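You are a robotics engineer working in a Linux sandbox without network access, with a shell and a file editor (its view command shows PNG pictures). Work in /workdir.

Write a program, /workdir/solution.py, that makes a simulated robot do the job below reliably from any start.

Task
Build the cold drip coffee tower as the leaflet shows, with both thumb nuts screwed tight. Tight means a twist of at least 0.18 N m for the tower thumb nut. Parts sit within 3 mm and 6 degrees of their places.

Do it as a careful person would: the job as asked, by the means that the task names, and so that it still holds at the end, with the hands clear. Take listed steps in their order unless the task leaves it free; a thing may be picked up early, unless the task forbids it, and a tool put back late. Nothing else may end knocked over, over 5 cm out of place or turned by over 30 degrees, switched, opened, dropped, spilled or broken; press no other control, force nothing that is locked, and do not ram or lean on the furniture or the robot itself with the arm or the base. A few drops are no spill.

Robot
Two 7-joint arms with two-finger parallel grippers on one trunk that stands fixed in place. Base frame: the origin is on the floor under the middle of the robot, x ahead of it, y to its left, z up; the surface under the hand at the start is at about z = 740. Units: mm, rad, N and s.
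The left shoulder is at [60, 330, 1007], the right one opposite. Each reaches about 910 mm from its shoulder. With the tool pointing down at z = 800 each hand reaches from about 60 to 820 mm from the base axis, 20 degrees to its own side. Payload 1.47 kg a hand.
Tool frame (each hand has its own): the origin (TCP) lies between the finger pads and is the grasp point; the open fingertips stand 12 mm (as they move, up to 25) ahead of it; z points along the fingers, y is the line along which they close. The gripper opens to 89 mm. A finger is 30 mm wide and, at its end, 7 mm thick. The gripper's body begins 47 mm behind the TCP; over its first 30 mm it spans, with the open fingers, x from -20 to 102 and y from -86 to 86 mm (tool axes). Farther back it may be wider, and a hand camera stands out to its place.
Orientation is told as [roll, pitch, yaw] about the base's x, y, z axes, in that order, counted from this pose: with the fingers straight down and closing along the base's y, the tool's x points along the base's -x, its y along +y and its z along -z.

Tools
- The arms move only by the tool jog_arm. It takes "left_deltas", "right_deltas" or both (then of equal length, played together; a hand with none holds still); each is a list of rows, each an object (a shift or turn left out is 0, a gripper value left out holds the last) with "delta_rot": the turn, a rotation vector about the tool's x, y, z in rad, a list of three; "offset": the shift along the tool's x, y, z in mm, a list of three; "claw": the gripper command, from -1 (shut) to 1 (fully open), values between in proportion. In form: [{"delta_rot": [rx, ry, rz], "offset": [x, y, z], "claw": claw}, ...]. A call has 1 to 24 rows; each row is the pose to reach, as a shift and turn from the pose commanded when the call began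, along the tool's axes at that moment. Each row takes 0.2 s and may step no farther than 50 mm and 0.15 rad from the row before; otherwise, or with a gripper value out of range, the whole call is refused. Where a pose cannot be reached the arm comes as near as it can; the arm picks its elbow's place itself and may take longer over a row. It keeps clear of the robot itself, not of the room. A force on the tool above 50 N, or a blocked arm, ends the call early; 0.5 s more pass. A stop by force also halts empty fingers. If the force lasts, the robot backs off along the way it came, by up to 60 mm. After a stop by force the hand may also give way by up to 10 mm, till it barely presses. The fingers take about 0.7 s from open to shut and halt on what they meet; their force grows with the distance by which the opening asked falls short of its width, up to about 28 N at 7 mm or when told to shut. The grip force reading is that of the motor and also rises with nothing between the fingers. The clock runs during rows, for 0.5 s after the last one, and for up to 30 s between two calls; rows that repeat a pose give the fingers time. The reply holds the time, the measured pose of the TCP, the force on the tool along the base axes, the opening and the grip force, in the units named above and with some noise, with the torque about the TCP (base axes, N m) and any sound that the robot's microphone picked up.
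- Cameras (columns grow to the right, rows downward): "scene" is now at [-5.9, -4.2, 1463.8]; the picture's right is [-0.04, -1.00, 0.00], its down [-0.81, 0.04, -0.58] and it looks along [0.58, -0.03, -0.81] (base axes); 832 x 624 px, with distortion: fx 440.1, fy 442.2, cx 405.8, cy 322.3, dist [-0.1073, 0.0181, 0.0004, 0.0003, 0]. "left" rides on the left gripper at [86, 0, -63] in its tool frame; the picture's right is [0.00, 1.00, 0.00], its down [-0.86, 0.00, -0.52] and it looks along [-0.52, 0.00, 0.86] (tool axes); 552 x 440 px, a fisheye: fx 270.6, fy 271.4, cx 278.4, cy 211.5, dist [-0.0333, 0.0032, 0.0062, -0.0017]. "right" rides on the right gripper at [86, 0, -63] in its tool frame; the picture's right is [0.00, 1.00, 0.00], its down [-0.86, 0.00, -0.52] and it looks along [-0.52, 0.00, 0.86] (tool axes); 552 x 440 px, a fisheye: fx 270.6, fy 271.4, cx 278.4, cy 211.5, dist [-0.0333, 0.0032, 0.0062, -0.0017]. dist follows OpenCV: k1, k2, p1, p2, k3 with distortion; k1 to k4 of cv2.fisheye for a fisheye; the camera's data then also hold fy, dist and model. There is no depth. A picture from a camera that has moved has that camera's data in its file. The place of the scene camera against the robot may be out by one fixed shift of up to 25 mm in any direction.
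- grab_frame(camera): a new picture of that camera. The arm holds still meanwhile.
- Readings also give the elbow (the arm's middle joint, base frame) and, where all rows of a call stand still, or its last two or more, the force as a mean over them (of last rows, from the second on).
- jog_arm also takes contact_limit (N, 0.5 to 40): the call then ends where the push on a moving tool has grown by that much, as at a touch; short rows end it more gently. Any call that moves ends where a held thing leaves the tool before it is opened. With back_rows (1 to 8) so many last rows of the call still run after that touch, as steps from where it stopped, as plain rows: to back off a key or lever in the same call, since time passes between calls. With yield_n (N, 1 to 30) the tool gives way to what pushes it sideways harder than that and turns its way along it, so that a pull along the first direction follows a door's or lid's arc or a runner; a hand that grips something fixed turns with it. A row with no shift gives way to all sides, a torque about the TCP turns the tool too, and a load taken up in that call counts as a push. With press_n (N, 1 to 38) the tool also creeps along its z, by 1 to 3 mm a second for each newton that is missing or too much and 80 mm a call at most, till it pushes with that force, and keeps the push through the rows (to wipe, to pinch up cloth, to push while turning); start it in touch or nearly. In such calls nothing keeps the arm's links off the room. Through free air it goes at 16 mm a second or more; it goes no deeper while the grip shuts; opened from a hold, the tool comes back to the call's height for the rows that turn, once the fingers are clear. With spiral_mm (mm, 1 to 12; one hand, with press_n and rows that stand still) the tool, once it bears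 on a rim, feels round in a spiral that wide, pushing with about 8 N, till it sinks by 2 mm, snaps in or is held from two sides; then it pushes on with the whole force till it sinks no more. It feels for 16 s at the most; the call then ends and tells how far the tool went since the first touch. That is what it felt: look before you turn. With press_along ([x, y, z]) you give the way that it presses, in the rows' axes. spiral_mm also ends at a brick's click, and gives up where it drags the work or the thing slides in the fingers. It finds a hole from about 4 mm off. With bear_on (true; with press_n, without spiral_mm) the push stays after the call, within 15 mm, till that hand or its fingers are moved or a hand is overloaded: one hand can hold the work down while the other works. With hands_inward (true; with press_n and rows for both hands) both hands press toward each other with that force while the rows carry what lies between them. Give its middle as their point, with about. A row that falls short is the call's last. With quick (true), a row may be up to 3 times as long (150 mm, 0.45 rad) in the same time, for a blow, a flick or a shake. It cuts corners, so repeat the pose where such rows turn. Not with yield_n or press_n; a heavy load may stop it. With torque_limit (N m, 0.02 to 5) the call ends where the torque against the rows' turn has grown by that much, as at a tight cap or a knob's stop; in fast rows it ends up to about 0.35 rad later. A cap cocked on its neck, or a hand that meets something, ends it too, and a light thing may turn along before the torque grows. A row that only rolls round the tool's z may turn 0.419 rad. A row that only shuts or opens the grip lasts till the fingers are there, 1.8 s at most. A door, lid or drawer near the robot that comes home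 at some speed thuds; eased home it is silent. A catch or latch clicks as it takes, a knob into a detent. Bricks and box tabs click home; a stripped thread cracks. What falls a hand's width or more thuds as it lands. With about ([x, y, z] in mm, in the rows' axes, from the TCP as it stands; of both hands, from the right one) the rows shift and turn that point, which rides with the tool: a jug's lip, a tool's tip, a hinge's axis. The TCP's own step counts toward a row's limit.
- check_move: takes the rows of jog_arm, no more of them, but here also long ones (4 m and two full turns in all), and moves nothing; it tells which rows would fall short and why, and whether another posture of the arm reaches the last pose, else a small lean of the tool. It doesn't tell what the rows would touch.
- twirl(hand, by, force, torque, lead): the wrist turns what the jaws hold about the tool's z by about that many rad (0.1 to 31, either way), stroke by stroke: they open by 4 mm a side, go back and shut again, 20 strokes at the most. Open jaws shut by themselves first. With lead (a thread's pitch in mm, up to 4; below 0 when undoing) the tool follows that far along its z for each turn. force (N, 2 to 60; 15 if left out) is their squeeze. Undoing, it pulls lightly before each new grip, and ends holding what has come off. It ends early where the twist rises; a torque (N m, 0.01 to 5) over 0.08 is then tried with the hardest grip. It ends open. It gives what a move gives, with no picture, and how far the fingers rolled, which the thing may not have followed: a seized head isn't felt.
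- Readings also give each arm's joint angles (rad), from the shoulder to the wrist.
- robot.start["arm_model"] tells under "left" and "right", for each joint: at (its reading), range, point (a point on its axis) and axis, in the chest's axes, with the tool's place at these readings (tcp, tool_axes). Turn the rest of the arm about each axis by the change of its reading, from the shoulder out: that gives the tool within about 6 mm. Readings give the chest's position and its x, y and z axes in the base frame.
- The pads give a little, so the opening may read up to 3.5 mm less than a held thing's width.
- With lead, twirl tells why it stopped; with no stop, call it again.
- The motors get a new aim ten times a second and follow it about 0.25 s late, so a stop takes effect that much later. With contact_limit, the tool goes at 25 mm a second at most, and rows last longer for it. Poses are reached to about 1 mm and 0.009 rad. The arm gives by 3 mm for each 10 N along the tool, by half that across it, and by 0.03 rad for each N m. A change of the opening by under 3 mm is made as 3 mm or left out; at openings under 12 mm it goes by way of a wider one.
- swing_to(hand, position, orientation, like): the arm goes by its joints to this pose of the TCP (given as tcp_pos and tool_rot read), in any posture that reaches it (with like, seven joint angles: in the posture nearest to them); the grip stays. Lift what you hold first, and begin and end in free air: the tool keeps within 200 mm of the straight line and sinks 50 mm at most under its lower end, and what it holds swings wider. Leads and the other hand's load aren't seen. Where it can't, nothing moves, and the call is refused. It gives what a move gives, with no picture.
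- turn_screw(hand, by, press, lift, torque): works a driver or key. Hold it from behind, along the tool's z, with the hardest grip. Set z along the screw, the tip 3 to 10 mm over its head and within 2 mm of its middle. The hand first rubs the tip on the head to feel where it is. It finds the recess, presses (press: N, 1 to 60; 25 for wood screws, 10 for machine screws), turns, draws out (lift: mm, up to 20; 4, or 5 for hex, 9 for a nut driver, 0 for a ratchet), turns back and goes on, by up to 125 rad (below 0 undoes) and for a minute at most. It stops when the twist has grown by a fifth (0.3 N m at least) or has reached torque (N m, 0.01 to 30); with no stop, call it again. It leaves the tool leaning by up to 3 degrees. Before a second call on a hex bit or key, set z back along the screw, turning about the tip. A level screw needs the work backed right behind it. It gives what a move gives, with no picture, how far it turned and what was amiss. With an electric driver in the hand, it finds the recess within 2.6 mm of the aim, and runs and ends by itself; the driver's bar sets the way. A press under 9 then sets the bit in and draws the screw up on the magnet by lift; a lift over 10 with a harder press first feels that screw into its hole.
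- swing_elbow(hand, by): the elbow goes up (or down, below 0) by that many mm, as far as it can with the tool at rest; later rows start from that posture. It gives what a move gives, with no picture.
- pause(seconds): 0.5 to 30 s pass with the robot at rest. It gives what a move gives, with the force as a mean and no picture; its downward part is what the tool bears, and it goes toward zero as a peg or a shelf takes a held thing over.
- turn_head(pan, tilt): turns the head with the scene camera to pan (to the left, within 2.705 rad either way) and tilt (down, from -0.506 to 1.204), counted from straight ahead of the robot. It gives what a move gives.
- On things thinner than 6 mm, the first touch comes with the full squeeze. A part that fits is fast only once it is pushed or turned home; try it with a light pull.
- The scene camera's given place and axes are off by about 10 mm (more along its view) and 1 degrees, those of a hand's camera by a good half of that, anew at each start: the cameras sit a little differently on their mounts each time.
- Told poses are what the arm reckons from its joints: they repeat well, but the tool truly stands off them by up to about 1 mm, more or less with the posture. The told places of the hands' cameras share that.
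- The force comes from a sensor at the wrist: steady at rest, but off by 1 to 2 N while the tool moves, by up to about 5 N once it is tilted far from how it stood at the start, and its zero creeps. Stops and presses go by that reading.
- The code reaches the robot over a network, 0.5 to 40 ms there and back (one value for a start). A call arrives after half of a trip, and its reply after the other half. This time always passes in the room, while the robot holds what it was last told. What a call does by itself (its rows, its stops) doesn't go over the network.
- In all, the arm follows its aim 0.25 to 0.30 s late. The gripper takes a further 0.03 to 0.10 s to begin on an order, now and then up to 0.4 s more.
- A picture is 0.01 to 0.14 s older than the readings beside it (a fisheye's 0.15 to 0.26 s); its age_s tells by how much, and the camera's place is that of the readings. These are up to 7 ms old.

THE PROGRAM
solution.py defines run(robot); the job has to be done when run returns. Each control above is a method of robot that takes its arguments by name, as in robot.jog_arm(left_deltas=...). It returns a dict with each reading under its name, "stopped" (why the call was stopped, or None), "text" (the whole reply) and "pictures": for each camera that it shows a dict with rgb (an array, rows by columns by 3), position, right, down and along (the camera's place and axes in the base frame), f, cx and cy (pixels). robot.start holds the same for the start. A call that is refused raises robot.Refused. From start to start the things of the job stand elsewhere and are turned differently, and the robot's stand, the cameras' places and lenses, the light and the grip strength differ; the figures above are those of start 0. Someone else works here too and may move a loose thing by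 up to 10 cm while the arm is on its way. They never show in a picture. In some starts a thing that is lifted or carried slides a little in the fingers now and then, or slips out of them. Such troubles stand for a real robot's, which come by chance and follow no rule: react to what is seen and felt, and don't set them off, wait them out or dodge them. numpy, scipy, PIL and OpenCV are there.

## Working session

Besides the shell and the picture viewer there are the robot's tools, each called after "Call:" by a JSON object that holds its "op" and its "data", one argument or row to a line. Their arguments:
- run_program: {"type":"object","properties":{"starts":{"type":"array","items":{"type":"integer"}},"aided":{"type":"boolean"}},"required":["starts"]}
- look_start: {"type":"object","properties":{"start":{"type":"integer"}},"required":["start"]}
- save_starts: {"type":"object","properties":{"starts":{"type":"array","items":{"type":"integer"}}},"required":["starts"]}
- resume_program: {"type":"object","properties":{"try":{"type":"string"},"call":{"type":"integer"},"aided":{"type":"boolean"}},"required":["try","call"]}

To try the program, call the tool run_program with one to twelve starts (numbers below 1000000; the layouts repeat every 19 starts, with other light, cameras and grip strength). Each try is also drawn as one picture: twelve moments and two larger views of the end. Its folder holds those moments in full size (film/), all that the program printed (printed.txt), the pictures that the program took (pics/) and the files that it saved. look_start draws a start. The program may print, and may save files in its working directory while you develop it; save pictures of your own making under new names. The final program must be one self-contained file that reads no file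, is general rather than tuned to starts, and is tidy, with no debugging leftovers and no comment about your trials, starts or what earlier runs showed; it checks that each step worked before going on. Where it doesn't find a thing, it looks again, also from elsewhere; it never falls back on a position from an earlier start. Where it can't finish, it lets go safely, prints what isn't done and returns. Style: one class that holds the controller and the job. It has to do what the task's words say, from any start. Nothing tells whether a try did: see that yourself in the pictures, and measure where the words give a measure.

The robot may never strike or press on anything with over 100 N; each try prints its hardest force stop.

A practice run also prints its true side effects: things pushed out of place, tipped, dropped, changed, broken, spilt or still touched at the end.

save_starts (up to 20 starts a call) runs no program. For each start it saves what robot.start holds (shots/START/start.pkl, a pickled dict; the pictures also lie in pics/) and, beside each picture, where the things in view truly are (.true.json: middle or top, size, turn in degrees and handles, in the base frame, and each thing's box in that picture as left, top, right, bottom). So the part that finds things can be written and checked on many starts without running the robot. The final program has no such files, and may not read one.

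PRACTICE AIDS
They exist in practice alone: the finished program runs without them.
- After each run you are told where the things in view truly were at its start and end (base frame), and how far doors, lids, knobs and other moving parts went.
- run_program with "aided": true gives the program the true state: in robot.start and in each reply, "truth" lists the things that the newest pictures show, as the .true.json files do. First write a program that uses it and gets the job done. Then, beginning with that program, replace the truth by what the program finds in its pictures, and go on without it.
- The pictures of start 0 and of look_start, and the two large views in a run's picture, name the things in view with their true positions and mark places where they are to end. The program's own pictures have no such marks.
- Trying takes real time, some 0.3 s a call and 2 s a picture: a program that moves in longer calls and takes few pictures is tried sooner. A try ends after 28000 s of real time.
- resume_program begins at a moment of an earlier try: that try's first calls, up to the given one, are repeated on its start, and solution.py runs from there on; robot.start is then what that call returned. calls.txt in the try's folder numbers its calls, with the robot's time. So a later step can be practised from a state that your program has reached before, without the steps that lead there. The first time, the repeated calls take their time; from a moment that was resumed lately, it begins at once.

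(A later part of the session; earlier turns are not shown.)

View /tmp/o.png

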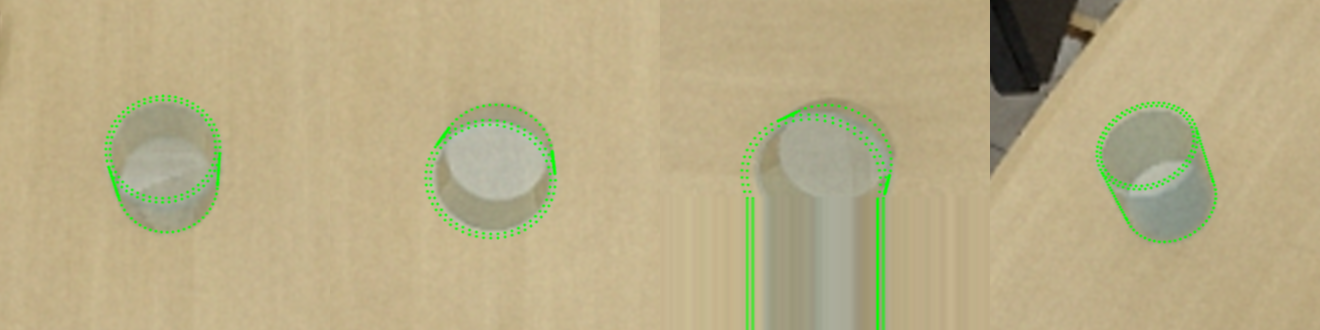

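```bash
cd /workdir; ls; wc -l src/*.py; cat /tmp/a.txt | tail -30
```

```text
__pycache__
build.sh
cam0.py
crop.py
dev.py
dr.py
dry.py
dump.py
e1.py
e2.py
e3.py
e4.py
e5.py
ed.py
exp.py
geom_chamfer.txt
good_018.py
kin.py
lib0.py
mon.sh
mont.py
ov.py
ov2.py
pics
qs.py
runs
sc.py
shots
solution.py
src
src_bak6
st.py
start0
t1.py
t10.py
t11.py
t12.py
t13.py
t14.py
t15.py
t16.py
t17.py
t18.py
t2.py
t20.py
t21.py
t22.py
t23.py
t24.py
t25.py
t26.py
t27.py
t28.py
t29.py
t3.py
t30.py
t31.py
t32.py
t4.py
t5.py
t6.py
t7.py
t8.py
t9.py
vis0.py
[ctx5] done: carried occluder, least_turn settle, loosen(), stray_guesses/fillings (t23.py test), uint8 colours
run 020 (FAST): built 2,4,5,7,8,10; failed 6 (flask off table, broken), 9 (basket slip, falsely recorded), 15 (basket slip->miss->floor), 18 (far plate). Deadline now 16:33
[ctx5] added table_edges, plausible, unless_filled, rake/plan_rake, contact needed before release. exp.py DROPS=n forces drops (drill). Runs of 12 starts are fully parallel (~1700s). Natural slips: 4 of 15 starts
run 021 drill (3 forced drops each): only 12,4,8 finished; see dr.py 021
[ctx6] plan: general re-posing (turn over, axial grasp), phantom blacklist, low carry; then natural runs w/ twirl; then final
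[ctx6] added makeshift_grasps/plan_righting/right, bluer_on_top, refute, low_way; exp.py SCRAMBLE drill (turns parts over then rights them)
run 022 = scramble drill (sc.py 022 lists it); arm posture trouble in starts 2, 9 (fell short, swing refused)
   130 src/00_head.py
   156 src/10_geom.py
   172 src/20_camera.py
    63 src/30_fit.py
   309 src/35_find.py
   237 src/40_arm.py
   269 src/50_plan.py
   167 src/55_track.py
   320 src/60_job.py
     5 src/99_tail.py
  1828 total
1 funnel(t0 35>35) nut(t0 -0>-0) down0 OK 39s
```

```bash
cd /workdir; cat src/00_head.py src/10_geom.py src/20_camera.py
```

```text
"""Builds the cold drip coffee tower in the order of its leaflet.

The hand cameras are calibrated on a survey of the table. Every part is then found by its colour
and outline, gripped in a way that suits both its spot and its seat, measured in the hand, and
lowered into the seat under a force limit. Units: mm, rad, N.
"""
import heapq
import itertools

import cv2
import numpy as np
from scipy import ndimage
from scipy.optimize import least_squares
from scipy.spatial.transform import Rotation

Record = type("Record", (), {"__init__": lambda self, **fields: vars(self).update(fields)})
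UP = np.array([0.0, 0.0, 1.0])
SIDE = {"left": 1, "right": -1}
TOOL_DOWN = np.diag([-1.0, 1.0, -1.0])
CAMERA_PLACE = np.array([86.1, 0.0, -62.7])
CAMERA_AXES = Rotation.from_matrix([[0, 1, 0], [-0.8553, 0, -0.5182], [-0.5182, 0, 0.8553]]).as_matrix()
AREA = np.array([[200.0, -760.0], [960.0, 700.0]])
VOXEL, LAYERS = 4.0, 26
CLUTTER_LOW, CLUTTER_STEP = np.array([460.0, -840.0, 20.0]), 10.0
ROD_X, ROD_TOP, SLAB = 66.0, 204.0, 22.0


def cylinder(radius, z0, z1, x=0.0):
    """A solid as centre, half sizes and a flag for being round."""
    return [x, 0.0, (z0 + z1) / 2, radius, radius, (z1 - z0) / 2, 1.0]


def box(x0, x1, y0, y1, z0, z1):
    return [(x0 + x1) / 2, (y0 + y1) / 2, (z0 + z1) / 2, abs(x1 - x0) / 2, abs(y1 - y0) / 2, abs(z1 - z0) / 2, 0.0]


def shape(colour, count, solids, holes=(), rests=(), band=None, plug=0.0):
    """A kind of thing, with its origin under its middle.

    holes: rims as (x, z, radius). rests: tilts in degrees, besides upright, at which it can lie.
    band: radius and heights of the wall that the fingers take. plug: how deep it enters its seat.
    """
    solids = np.array(solids)
    return Record(colour=colour, count=count, solids=solids, holes=holes, rests=rests, band=band, plug=plug,
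                  height=(solids[:, 2] + solids[:, 5]).max(), radius=np.hypot(solids[:, 3], solids[:, 4] * (1 - solids[:, 6])).max())


SHAPES = {
    "base": shape("slate", 1, [box(-95, 95, -50, 50, 0, SLAB)] + [cylinder(3.9, SLAB, ROD_TOP, x) for x in (-ROD_X, ROD_X)],
                  [(0, SLAB, 28)]),
    "plate": shape("red", 2, [box(-85, 85, -26, 26, 0, 10)], [(-ROD_X, 10, 4.7), (0, 10, 15.5), (ROD_X, 10, 4.7)], band=(26, 0, 10)),
    "block": shape("table", 1, [box(-100, 100, -30, 30, 0, 22)], [(-65, 22, 6), (0, 22, 10.5)]),
    "rack": shape("table", 1, [box(-115, 115, -30, 30, 0, 12)] + [cylinder(4, 12, 32, x) for x in (-90, -30, 30, 90)]),
    "flask": shape("blue", 1, [cylinder(10, 0, 12), cylinder(27, 12, 62)], [(0, 62, 25)], (35, 72, 90, 180), (27, 12, 62), 12),
    "funnel": shape("white", 1, [cylinder(24, 0, 6), cylinder(27, 6, 15)], [], (180,), (27, 6, 15), 6),
    "spreader": shape("black", 1, [cylinder(19, 0, 6), cylinder(24, 6, 16)], [], (180,), (24, 6, 16), 6),
    "basket": shape("steel", 1, [cylinder(21, 0, 27), cylinder(24, 27, 37)], [(0, 37, 20)], (83, 180), (24, 27, 37), 27),
    "beaker": shape("glass", 1, [cylinder(27, 0, 55)], [(0, 55, 25)], (90,), (27, 0, 55), 6),
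    "nozzle": shape("brass", 1, [cylinder(3.3, 0, 9), cylinder(14.5, 9, 18), cylinder(19, 18, 33)], [(0, 33, 11)],
                    (40, 64, 90, 180), (19, 18, 33), 9),
    "nut": shape("brass", 2, [cylinder(12.8, 0, 14)], [(0, 14, 4.6)], (90,), (13, 0, 14)),
    "cup": shape("amber", 1, [cylinder(14.5, 0, 8), cylinder(24, 8, 42)], [(0, 42, 22)], (40, 90, 180), (24, 8, 42), 8),
    "lid": shape("red", 1, [cylinder(24, 0, 6), cylinder(27, 6, 12.5), cylinder(8, 12.5, 27)], [], (143, 180), (8, 12.5, 27), 6),
    "post": shape("red", 4, [cylinder(9.8, 0, 75)], [(0, 0, 4.6), (0, 75, 4.6)], (90,), (10, 0, 75)),
}
# These look the same from both ends. The nut takes its thread from one end only, which is felt on the rod.
REVERSIBLE = ("plate", "post", "nut")
# Tilts in degrees at which a fallen part is let go, so that it comes to stand, or else to lie on its side.
LEANS = {"nut": (40, 104), "funnel": (68, 77, 85), "spreader": (68, 77, 85), "lid": (40, 68, 77),
         "basket": (30, 83), "beaker": (25, 90)}

# Colours as (log red/green, log green/blue, log green) less those of the table top.
# Each entry is a stretch from one such colour to another, and the spread around it.
COLOURS = {
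    "table": [((-0.02, -0.10, 0.12), (0.07, 0.17, -0.55), (0.018, 0.035, 0.10))],
    "red": [((0.13, -0.21, -0.45), (0.45, -0.03, -1.00), (0.05, 0.06, 0.20)),
            ((0.30, 0.15, -0.80), (0.54, 0.17, -1.55), (0.07, 0.08, 0.22))],
    "brass": [((0.02, 0.58, 0.05), (0.30, 1.30, -0.90), (0.07, 0.17, 0.28))],
    "amber": [((0.09, 0.11, -0.13), (0.27, 0.46, -0.46), (0.025, 0.06, 0.08)),
              ((0.02, -0.12, 0.03), (0.09, 0.10, -0.13), (0.015, 0.04, 0.07))],
    "blue": [((-0.24, -0.35, -0.05), (-0.48, -0.58, -0.50), (0.06, 0.08, 0.16))],
    "glass": [((-0.08, -0.11, 0.02), (-0.19, -0.20, -0.10), (0.017, 0.04, 0.08))],
    "white": [((-0.11, -0.21, 0.17), (-0.125, -0.26, 0.34), (0.015, 0.03, 0.07))],
    "steel": [((-0.13, -0.27, 0.10), (-0.12, -0.23, -0.60), (0.02, 0.04, 0.10))],
    "slate": [((-0.17, -0.32, -0.40), (-0.16, -0.28, -0.70), (0.017, 0.035, 0.10))],
    "black": [((-0.15, -0.30, -0.80), (-0.14, -0.28, -1.25), (0.022, 0.04, 0.12))],
}
# From log red, green and blue to brightness and two hues, weighted so that shading counts less than colour.
CONTRAST = np.float32([[40, 270, 135], [40, -270, 135], [40, 0, -270]])
COLOUR_INDEX = {name: i for i, name in enumerate(COLOURS)}


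# The steps of the leaflet after the base: part, height of its foot above the table, and places along the base.
STEPS = (("beaker", 16, (0,)), ("funnel", 65, (0,)), ("post", 22, (-ROD_X, ROD_X)), ("plate", 97, (0,)),
         ("cup", 99, (0,)), ("basket", 114, (0,)), ("spreader", 145, (0,)), ("post", 107, (-ROD_X, ROD_X)),
         ("plate", 182, (0,)), ("nut", 192, (-ROD_X, ROD_X)), ("nozzle", 174, (0,)), ("flask", 195, (0,)), ("lid", 251, (0,)))
ON_RODS = ("post", "plate", "nut")
THREAD_PITCH, THREAD_LENGTH, NUT_TORQUE = 1.25, 7.0, 0.25

# Poses of the tool are x, y, z, yaw, tilt and roll. These are the left hand's, with z above the table.
PARK = (300, 400, 360, np.pi, 0, 0)
SURVEY = [(x, y, 320, np.pi + yaw, tilt, 0) for x, y, yaw, tilt in (
    (360, 470, 0, -0.25), (590, 470, 0, -0.45), (480, 300, 1.5, 0), (620, 150, 0, -0.45),
    (470, 200, -1.5, -0.1), (450, 300, -2.7, -0.1), (450, 250, -1.2, -0.5), (360, 120, 0, -0.25))]
FULLY_OPEN, LONGEST_STRETCH, STEEPEST = 89.0, 640.0, 1.2
HOVER, GAP, RELEASE, TOUCH = 70.0, 22.0, 10.0, 4.5
NUT_REACH, TRAIL, SEATED = 662.0, 124.0, 0.35
SURVEY_SHIFTS = ((0, 0, 0, 0, 0, 0), (-40, 60, -50, 0.5, 0.2, 0), (20, -50, -70, -0.5, -0.1, 0))
PECKS = [(r * np.cos(a), r * np.sin(a)) for r, n in ((1.1, 6), (2.2, 11)) for a in np.arange(n) * 2 * np.pi / n]


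class Trouble(Exception):
    """A step did not work out as planned."""


class ColdDripTower:
    """The controller and the job."""

    def __init__(self, robot):
        self.robot = robot
        self.reading = robot.start
        self.arms = {hand: self.arm_model(robot.start["arm_model"][hand], robot.start["chest position"]) for hand in SIDE}
        self.mount = {hand: np.zeros(6) for hand in SIDE}
        self.table = 740.0
        self.top = self.clutter = self.load = None
        self.features = np.zeros((0, 3))
        self.things, self.tower, self.doubted, self.refuted = [], [], [], []
        self.stencils, self.skins = {}, {}
        self.tight = 0

    # ------------------------------------------------------------------ solids

    @staticmethod
    def turn(vector):
        return Rotation.from_rotvec(vector).as_matrix()

    @classmethod
    def least_turn(cls, a, b):
        """The least turn that takes the direction a to the direction b."""
        axis = np.cross(a, b)
        return cls.turn(axis * np.arctan2(np.linalg.norm(axis), np.dot(a, b)) / (np.linalg.norm(axis) + 1e-12))

    @staticmethod
    def thing(kind, p, R):
        return Record(kind=kind, solids=SHAPES[kind].solids, p=np.array(p, float), R=np.array(R, float), score=0.0,
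                      sided=kind not in REVERSIBLE)

    @classmethod
    def copy(cls, thing):
        return cls.thing(thing.kind, thing.p, thing.R)

    @classmethod
    def flipped(cls, thing):
        """A copy of a thing, turned end over end in its place."""
        return cls.thing(thing.kind, 2 * cls.middle(thing) - thing.p, thing.R * [-1, 1, -1])

    @classmethod
    def flip(cls, thing):
        flipped = cls.flipped(thing)
        thing.p, thing.R = flipped.p, flipped.R

    @staticmethod
    def yaw(thing):
        return np.arctan2(thing.R[1, 0], thing.R[0, 0])

    @staticmethod
    def tilt(thing):
        """How many degrees a thing is from upright."""
        return np.degrees(np.arccos(np.clip(thing.R[2, 2], -1, 1)))

    @staticmethod
    def middle(thing):
        return thing.p + thing.R[:, 2] * SHAPES[thing.kind].height / 2

    @staticmethod
    def fingertip(opening):
        """How far the fingertips stand ahead of the TCP."""
        return np.sqrt(55 ** 2 - (opening / 2 - 8.1) ** 2) - 29.2

    @classmethod
    def gripper(cls, opening):
        """The hand as boxes in the tool frame."""
        tip, gap = cls.fingertip(opening), opening / 2
        solids = [box(-24, 33, -53, 53, -80, -47), box(-34, 37, -52, 52, -150, -80), box(-40, 40, -42, 52, -200, -150),
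                  box(-58, -34, -17, 17, -121, -83), box(75, 111, -14, 14, -99, -66)]
        solids += [box(x, x + 10, -7, 7, z - 18, z) for x, z in zip((37, 47, 57, 67), (-108, -102, -95, -89))]
        for s in (-1, 1):
            solids += [box(-15, 15, s * gap, s * (gap + 7), tip - 10, tip),
                       box(-15, 15, s * gap, s * (gap + 13), tip - 44, tip - 10),
                       box(-16, 16, s * min(gap, 16 + 0.3 * gap), s * (gap + 19), -47, tip - 43),
                       box(-8, 8, s * (gap + 10), s * (gap + 32), tip - 70, tip - 54),
                       box(-8, 8, s * (gap + 10), s * (gap + 45), tip - 95, tip - 68)]
        return np.array(solids)

    @staticmethod
    def gather(bodies):
        """Centres, axes, half sizes and roundness of all solids of these bodies, in the base frame."""
        if not bodies:
            return np.zeros((0, 3)), np.zeros((0, 3, 3)), np.zeros((0, 3)), np.zeros(0, bool)
        solids = np.vstack([b.solids for b in bodies])
        return (np.vstack([b.solids[:, :3] @ b.R.T + b.p for b in bodies]),
                np.vstack([np.broadcast_to(b.R, (len(b.solids), 3, 3)) for b in bodies]), solids[:, 3:6], solids[:, 6] > 0)

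    @classmethod
    def distance(cls, points, bodies, beyond=60.0):
        """Signed distance of points from the nearest of the bodies, capped at beyond."""
        flat = points.reshape(-1, 3)
        best = np.full(len(flat), beyond)
        low, high = flat.min(0), flat.max(0)
        for centre, axes, half, is_round in zip(*cls.gather(bodies)):
            extent = np.abs(axes) @ half + beyond
            if (centre + extent < low).any() or (centre - extent > high).any():
                continue
            near = np.flatnonzero((np.abs(flat - centre) < extent).all(1))
            q = np.abs((flat[near] - centre) @ axes)
            q = np.c_[np.hypot(q[:, 0], q[:, 1]), q[:, 2]] - half[1:] if is_round else q - half
            best[near] = np.minimum(best[near], np.linalg.norm(np.maximum(q, 0), axis=1) + np.minimum(q.max(1), 0))
        return best.reshape(points.shape[:-1])

    @classmethod
    def hidden(cls, eye, points, bodies, grow):
        """Which points lie behind one of the bodies, each grown by that much, as seen from the eye."""
        centre, axes, half, is_round = cls.gather(bodies)
        if not len(points) or not len(centre):
            return np.zeros(len(points), bool)
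        ray = points.mean(0) - eye
        along = np.clip((centre - eye) @ ray / (ray @ ray), 0, 1)
        spread = np.linalg.norm(points - points.mean(0), axis=1).max() + abs(grow)
        near = np.linalg.norm(eye + along[:, None] * ray - centre, axis=1) < np.linalg.norm(half, axis=1) + spread
        axes, half, is_round = axes[near], half[near, None] + grow, is_round[near, None]
        o = (eye - centre[near])[:, None] @ axes
        d = (points - eye) @ axes + 1e-9
        first, second = (-half - o) / d, (half - o) / d
        enter, leave = np.minimum(first, second).max(2), np.maximum(first, second).min(2)
        a, b = (d[..., :2] ** 2).sum(2), (o * d)[..., :2].sum(2)
        root = np.sqrt(np.maximum(b * b - a * ((o[..., :2] ** 2).sum(2) - half[..., 0] ** 2), 0))
        enter = np.where(is_round, np.maximum(enter, (-b - root) / a), enter)
        leave = np.where(is_round, np.minimum(leave, (-b + root) / a), leave)
        return ((enter < leave) & (enter < 1) & (leave > 0)).any(0)

    @classmethod
    def skin(cls, solids, step):
        """Points about that far apart on the surfaces of solids."""
        points = []
        for *centre, hx, hy, hz, is_round in solids:
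            x, y, z = (np.linspace(-h, h, int(np.ceil(2 * h / step)) + 1) for h in (hx, hy, hz))
            if is_round:
                angle = np.linspace(0, 2 * np.pi, max(8, int(2 * np.pi * hx / step)), endpoint=False)
                grid = np.array([(hx * np.cos(a), hx * np.sin(a), h) for a in angle for h in z])
            else:
                grid = np.array(list(itertools.product(x, y, z)))
                grid = grid[np.isclose(np.abs(grid), [hx, hy, hz]).any(1)]
            points.append(grid + centre)
        points = np.vstack(points)
        return points[cls.distance(points, [Record(solids=solids, p=np.zeros(3), R=np.eye(3))]) > -1]

    @classmethod
    def outline(cls, thing, eye, step):
        """Points and tangents along those edges and flanks of a thing that it shows to the eye."""
        local = thing.R.T @ (eye - thing.p)
        lines, rims = [], list(SHAPES[thing.kind].holes)
        for *centre, hx, hy, hz, is_round in thing.solids:
            centre, half = np.array(centre), np.array([hx, hy, hz])
            if is_round:
                if hx > 4:
                    rims += [(centre[0], centre[2] + s * hz, hx) for s in (-1, 1)]
                x, y = local[:2] - centre[:2]
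                if np.hypot(x, y) > 1.2 * hx:
                    for a in np.arctan2(y, x) + np.array([-1, 1]) * np.arccos(hx / np.hypot(x, y)):
                        lines.append((centre + [hx * np.cos(a), hx * np.sin(a), 0], UP, hz))
            else:
                for axis, s, t in itertools.product(range(3), (-1, 1), (-1, 1)):
                    lines.append((centre + half * np.roll([0, s, t], axis), np.eye(3)[axis], half[axis]))
        points, tangents = [], []
        for centre, direction, half in lines:
            n = max(1, int(2 * half / step))
            points.append(centre + np.outer((np.arange(n) + 0.5) / n * 2 - 1, direction) * max(half - 1.5, 0))
            tangents.append(np.tile(direction, (n, 1)))
        for x, z, radius in rims:
            a = np.linspace(0, 2 * np.pi, max(12, int(2 * np.pi * radius / step)), endpoint=False)
            points.append(np.c_[x + radius * np.cos(a), radius * np.sin(a), np.full(len(a), z)])
            tangents.append(np.c_[-np.sin(a), np.cos(a), 0 * a])
        points, tangents = np.vstack(points) @ thing.R.T + thing.p, np.vstack(tangents) @ thing.R.T
        shown = ~cls.hidden(eye, points, [thing], -0.2)
        return points[shown], tangents[shown]

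    # ------------------------------------------------------------------ cameras

    def view(self, hand, picture, opening):
        """A hand camera's picture with all that is needed to measure in it."""
        told = Rotation.from_matrix([picture["right"], picture["down"], picture["along"]]).as_matrix()
        tool = told.T @ CAMERA_AXES
        fingers = Record(solids=self.gripper(opening)[[0] + list(range(9, 19))], R=tool,
                         p=np.array(picture["position"]) - tool @ CAMERA_PLACE)
        view = Record(hand=hand, opening=opening, rgb=np.asarray(picture["rgb"], np.uint8), told=told, fingers=fingers,
                      told_eye=np.array(picture["position"], float), dist=picture["dist"], colours=None, carried=[],
                      focal=np.array([picture["f"], picture["fy"]]), centre=np.array([picture["cx"], picture["cy"]]))
        view.smooth = cv2.GaussianBlur(view.rgb.astype(np.float32), (0, 0), 0.6)
        view.grain = self.edge_field(cv2.GaussianBlur(np.log(view.smooth + 30) @ CONTRAST, (0, 0), 0.7), 3.0)
        self.aim(view, self.mount[hand])
        return view

    def aim(self, view, mount):
        """Sets the camera's true place and axes: the told ones, corrected by how it sits on its mount."""
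        view.eye = view.told_eye + view.told.T @ mount[3:]
        view.axes = self.turn(mount[:3]) @ view.told

    @staticmethod
    def lens(view, angle):
        k, a = view.dist, angle * angle
        return 1 + a * (k[0] + a * (k[1] + a * (k[2] + a * k[3])))

    def project(self, view, points):
        local = (points - view.eye.astype(points.dtype)) @ view.axes.T.astype(points.dtype)
        radius = np.hypot(local[..., 0], local[..., 1]) + 1e-6
        angle = np.minimum(np.arctan2(radius, local[..., 2]), 1.4)
        return local[..., :2] * (angle * self.lens(view, angle) / radius)[..., None] * view.focal + view.centre

    def rays(self, view, pixels):
        """Unit directions through pixels, in the camera's axes."""
        flat = (pixels - view.centre) / view.focal
        angle = radius = np.linalg.norm(flat, axis=-1, keepdims=True) + 1e-9
        for _ in range(6):
            angle = radius / self.lens(view, angle)
        return np.concatenate([flat * np.sin(angle) / radius, np.cos(angle)], -1)

    @staticmethod
    def sample(image, pixels):
        """The image's values at pixels given as rows by columns by two; zero outside it."""
        pixels = pixels.astype(np.float32)
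        if image.ndim == 2 or image.shape[2] <= 4:
            return cv2.remap(image, pixels, None, cv2.INTER_LINEAR)
        return np.dstack([cv2.remap(image[..., i:i + 4], pixels, None, cv2.INTER_LINEAR) for i in range(0, image.shape[2], 4)])

    @staticmethod
    def in_picture(view, pixels):
        size = np.array(view.rgb.shape[1::-1])
        return (pixels > 5).all(-1) & (pixels < size - 6).all(-1) & (np.linalg.norm(pixels - size / 2, axis=-1) < 0.485 * size[0])

    def free_pixels(self, view):
        """One where the picture shows the room, zero where it shows the hand or nothing."""
        rows, columns = view.rgb.shape[:2]
        pixels = np.stack(np.meshgrid(np.arange(1.5, columns, 4), np.arange(1.5, rows, 4)), -1)
        far = view.eye + 400 * self.rays(view, pixels).reshape(-1, 3) @ view.axes
        free = self.in_picture(view, pixels) & ~self.hidden(view.eye, far, [view.fingers], 4.0).reshape(pixels.shape[:2])
        return cv2.resize(free.astype(np.float32), (columns, rows), interpolation=cv2.INTER_NEAREST)

    @staticmethod
    def edge_field(image, faint):
        """Edge direction as a doubled angle's cosine and sine, fading to zero on edges weaker than faint."""
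        gx, gy = (cv2.Sobel(image, cv2.CV_32F, *order, scale=1 / 8) for order in ((1, 0), (0, 1)))
        xx, yy, xy = (gx * gx).sum(2), (gy * gy).sum(2), (gx * gy).sum(2)
        return np.dstack([xx - yy, 2 * xy]) / (xx + yy + faint ** 2)[..., None]

    def colours(self, view):
        """For each pixel the chance of each named colour, and a last channel for the pixel being usable, in 255ths."""
        if view.colours is None:
            log = np.log(view.smooth + 8)
            tone = np.dstack([log[..., 0] - log[..., 1], log[..., 1] - log[..., 2], log[..., 1]])
            free = self.free_pixels(view)
            x, y = np.meshgrid(np.arange(320, 760, 4.0), np.arange(-560, 460, 4.0))
            pixels = self.project(view, np.dstack([x, y, np.full_like(x, self.table)]))
            top = self.sample(tone, pixels)[self.sample(free, pixels) > 0.99]
            warm = top[(top[:, 0] > 0.03) & (top[:, 0] < 0.3) & (top[:, 1] > 0.13) & (top[:, 1] < 0.6)]
            tone -= np.median(warm if len(warm) > 100 else tone[free > 0], axis=0)
            chances = np.zeros(tone.shape[:2] + (len(COLOURS),), np.float32)
            for i, stretches in enumerate(COLOURS.values()):
                for start, end, spread in np.float32(stretches):
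                    span, offset = (end - start) / spread, (tone - start) / spread
                    offset -= np.clip(offset @ span / (span @ span), 0, 1)[..., None] * span
                    weight = 1 / (spread.prod() * (1 + np.linalg.norm(span) / 2.5))
                    chances[..., i] += weight * (1 + (offset ** 2).sum(2) / 8) ** -5.5
            chances *= (free / (chances.sum(2) + 0.3))[..., None]
            view.colours = np.uint8(255 * np.dstack([chances, free]) + 0.5)
        return view.colours

    def normals(self, view, points, tangents):
        """The pixels of edge points and the unit normals of the edge there."""
        pixels = self.project(view, points)
        along = self.project(view, points + 0.1 * tangents) - pixels
        return pixels, along[:, ::-1] * [1, -1] / (np.linalg.norm(along, axis=1, keepdims=True) + 1e-9)

    def find_edges(self, image, pixels, normals, reach):
        """How far along its normal each pixel has an edge, and how much that edge is to be trusted."""
        steps = np.arange(-reach - 1, reach + 1.01, 0.5)
        line = pixels[:, None] + steps[:, None] * normals[:, None]
        beside = (normals[:, ::-1] * [1, -1])[:, None]
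        profile = sum(self.sample(image, line + s * beside) for s in (-1, 0, 1)) / 3
        slope = np.linalg.norm(profile[:, 2:] - profile[:, :-2], axis=2)
        before, here, after, steps = slope[:, :-2], slope[:, 1:-1], slope[:, 2:], steps[2:-2]
        merit = ((here >= before) & (here > after)) * here / (here + 12) * np.exp(-0.5 * (steps / reach) ** 2)
        pick = np.arange(len(pixels)), merit.argmax(1)
        before, here, after = before[pick], here[pick], after[pick]
        offset = steps[pick[1]] + np.clip(0.25 * (before - after) / np.minimum(before - 2 * here + after, -1e-6), -0.25, 0.25)
        return offset, (merit[pick] > 0) * here ** 2 / (here ** 2 + 6.0 ** 2)

    def calibrate(self, hand, views):
        """Finds how a camera sits on its mount from features that its views share and from the open fingertips."""
        sift, found = cv2.SIFT_create(1500, contrastThreshold=0.015), []
        for view in views:
            rows, columns = np.indices(view.rgb.shape[:2])
            mask = self.in_picture(view, np.dstack([columns, rows])) & ((rows < 225) | ((rows < 330) & (abs(columns - view.centre[0]) < 75)))
            keys, marks = sift.detectAndCompute(cv2.cvtColor(view.rgb, cv2.COLOR_RGB2GRAY), mask.astype(np.uint8))
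            found.append((self.rays(view, np.array([key.pt for key in keys]) - 0.25), marks))
        pairs = [(i, j, found[i][0][a.queryIdx], found[j][0][a.trainIdx])
                 for i, j in itertools.combinations(range(len(views)), 2)
                 for a, b in cv2.BFMatcher().knnMatch(found[i][1], found[j][1], k=2) if a.distance < 0.75 * b.distance]
        first, second, ray_a, ray_b = map(np.array, zip(*pairs))
        told_eyes, told = np.array([v.told_eye for v in views]), np.array([v.told for v in views])

        def mismatch(mount):
            eyes, axes = told_eyes + mount[3:] @ told, self.turn(mount[:3]) @ told
            a, b = (ray_a[:, None] @ axes[first])[:, 0], (ray_b[:, None] @ axes[second])[:, 0]
            between = eyes[second] - eyes[first]
            scale = np.sqrt((np.cross(a, between) ** 2 + np.cross(b, between) ** 2).sum(1))
            return np.r_[(np.cross(a, b) * between).sum(1) / scale * views[0].focal[0], mount[:3] / 0.03, mount[3:] / 15]

        def solve(errors, mount, scale):
            return least_squares(errors, mount, loss="cauchy", f_scale=scale, x_scale=[0.003] * 3 + [1] * 3).x

        mount = np.zeros(6)
        for scale in (4, 1.5, 0.5):
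            mount = solve(mismatch, mount, scale)

        view = views[0]
        still = np.median([v.smooth for v in views], axis=0)
        points, tangents = self.fingertip_edges(view.opening)
        points, tangents = points @ view.fingers.R.T + view.fingers.p, tangents @ view.fingers.R.T
        for reach in (9, 4, 2):
            self.aim(view, mount)
            pixels, normals = self.normals(view, points, tangents)
            offset, trust = self.find_edges(still, pixels, normals, reach)

            def with_fingers(trial):
                self.aim(view, trial)
                miss = trust * (((self.project(view, points) - pixels) * normals).sum(1) - offset)
                return np.r_[mismatch(trial), np.tile(miss / (reach / 2), 12)]

            mount = solve(with_fingers, mount, 0.5)
        self.mount[hand] = mount
        for view in views:
            self.aim(view, mount)
        eyes, axes = np.array([v.eye for v in views]), np.array([v.axes for v in views])
        a, b, between = (ray_a[:, None] @ axes[first])[:, 0], (ray_b[:, None] @ axes[second])[:, 0], eyes[second] - eyes[first]
        across = np.cross(a, b)
        depth = (np.cross(between, b) * across).sum(1) / ((across ** 2).sum(1) + 1e-9)
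        self.features = np.vstack([self.features, (eyes[first] + a * depth[:, None])[np.abs(mismatch(mount)[:-6]) < 1.5]])

    @classmethod
    def fingertip_edges(cls, opening):
        """Points and tangents, in the tool frame, along the outer edge and the end of each finger."""
        tip, gap = cls.fingertip(opening), opening / 2
        edges = []
        for s in (-1, 1):
            edges += [((15, s * (gap + 7.6), tip - z), (0, 0, 1)) for z in np.linspace(2, 8, 7)]
            edges += [((15, s * (gap + y), tip - 1.8), (0, 1, 0)) for y in np.linspace(3, 6, 7)]
        return np.array(edges).transpose(1, 0, 2)
```

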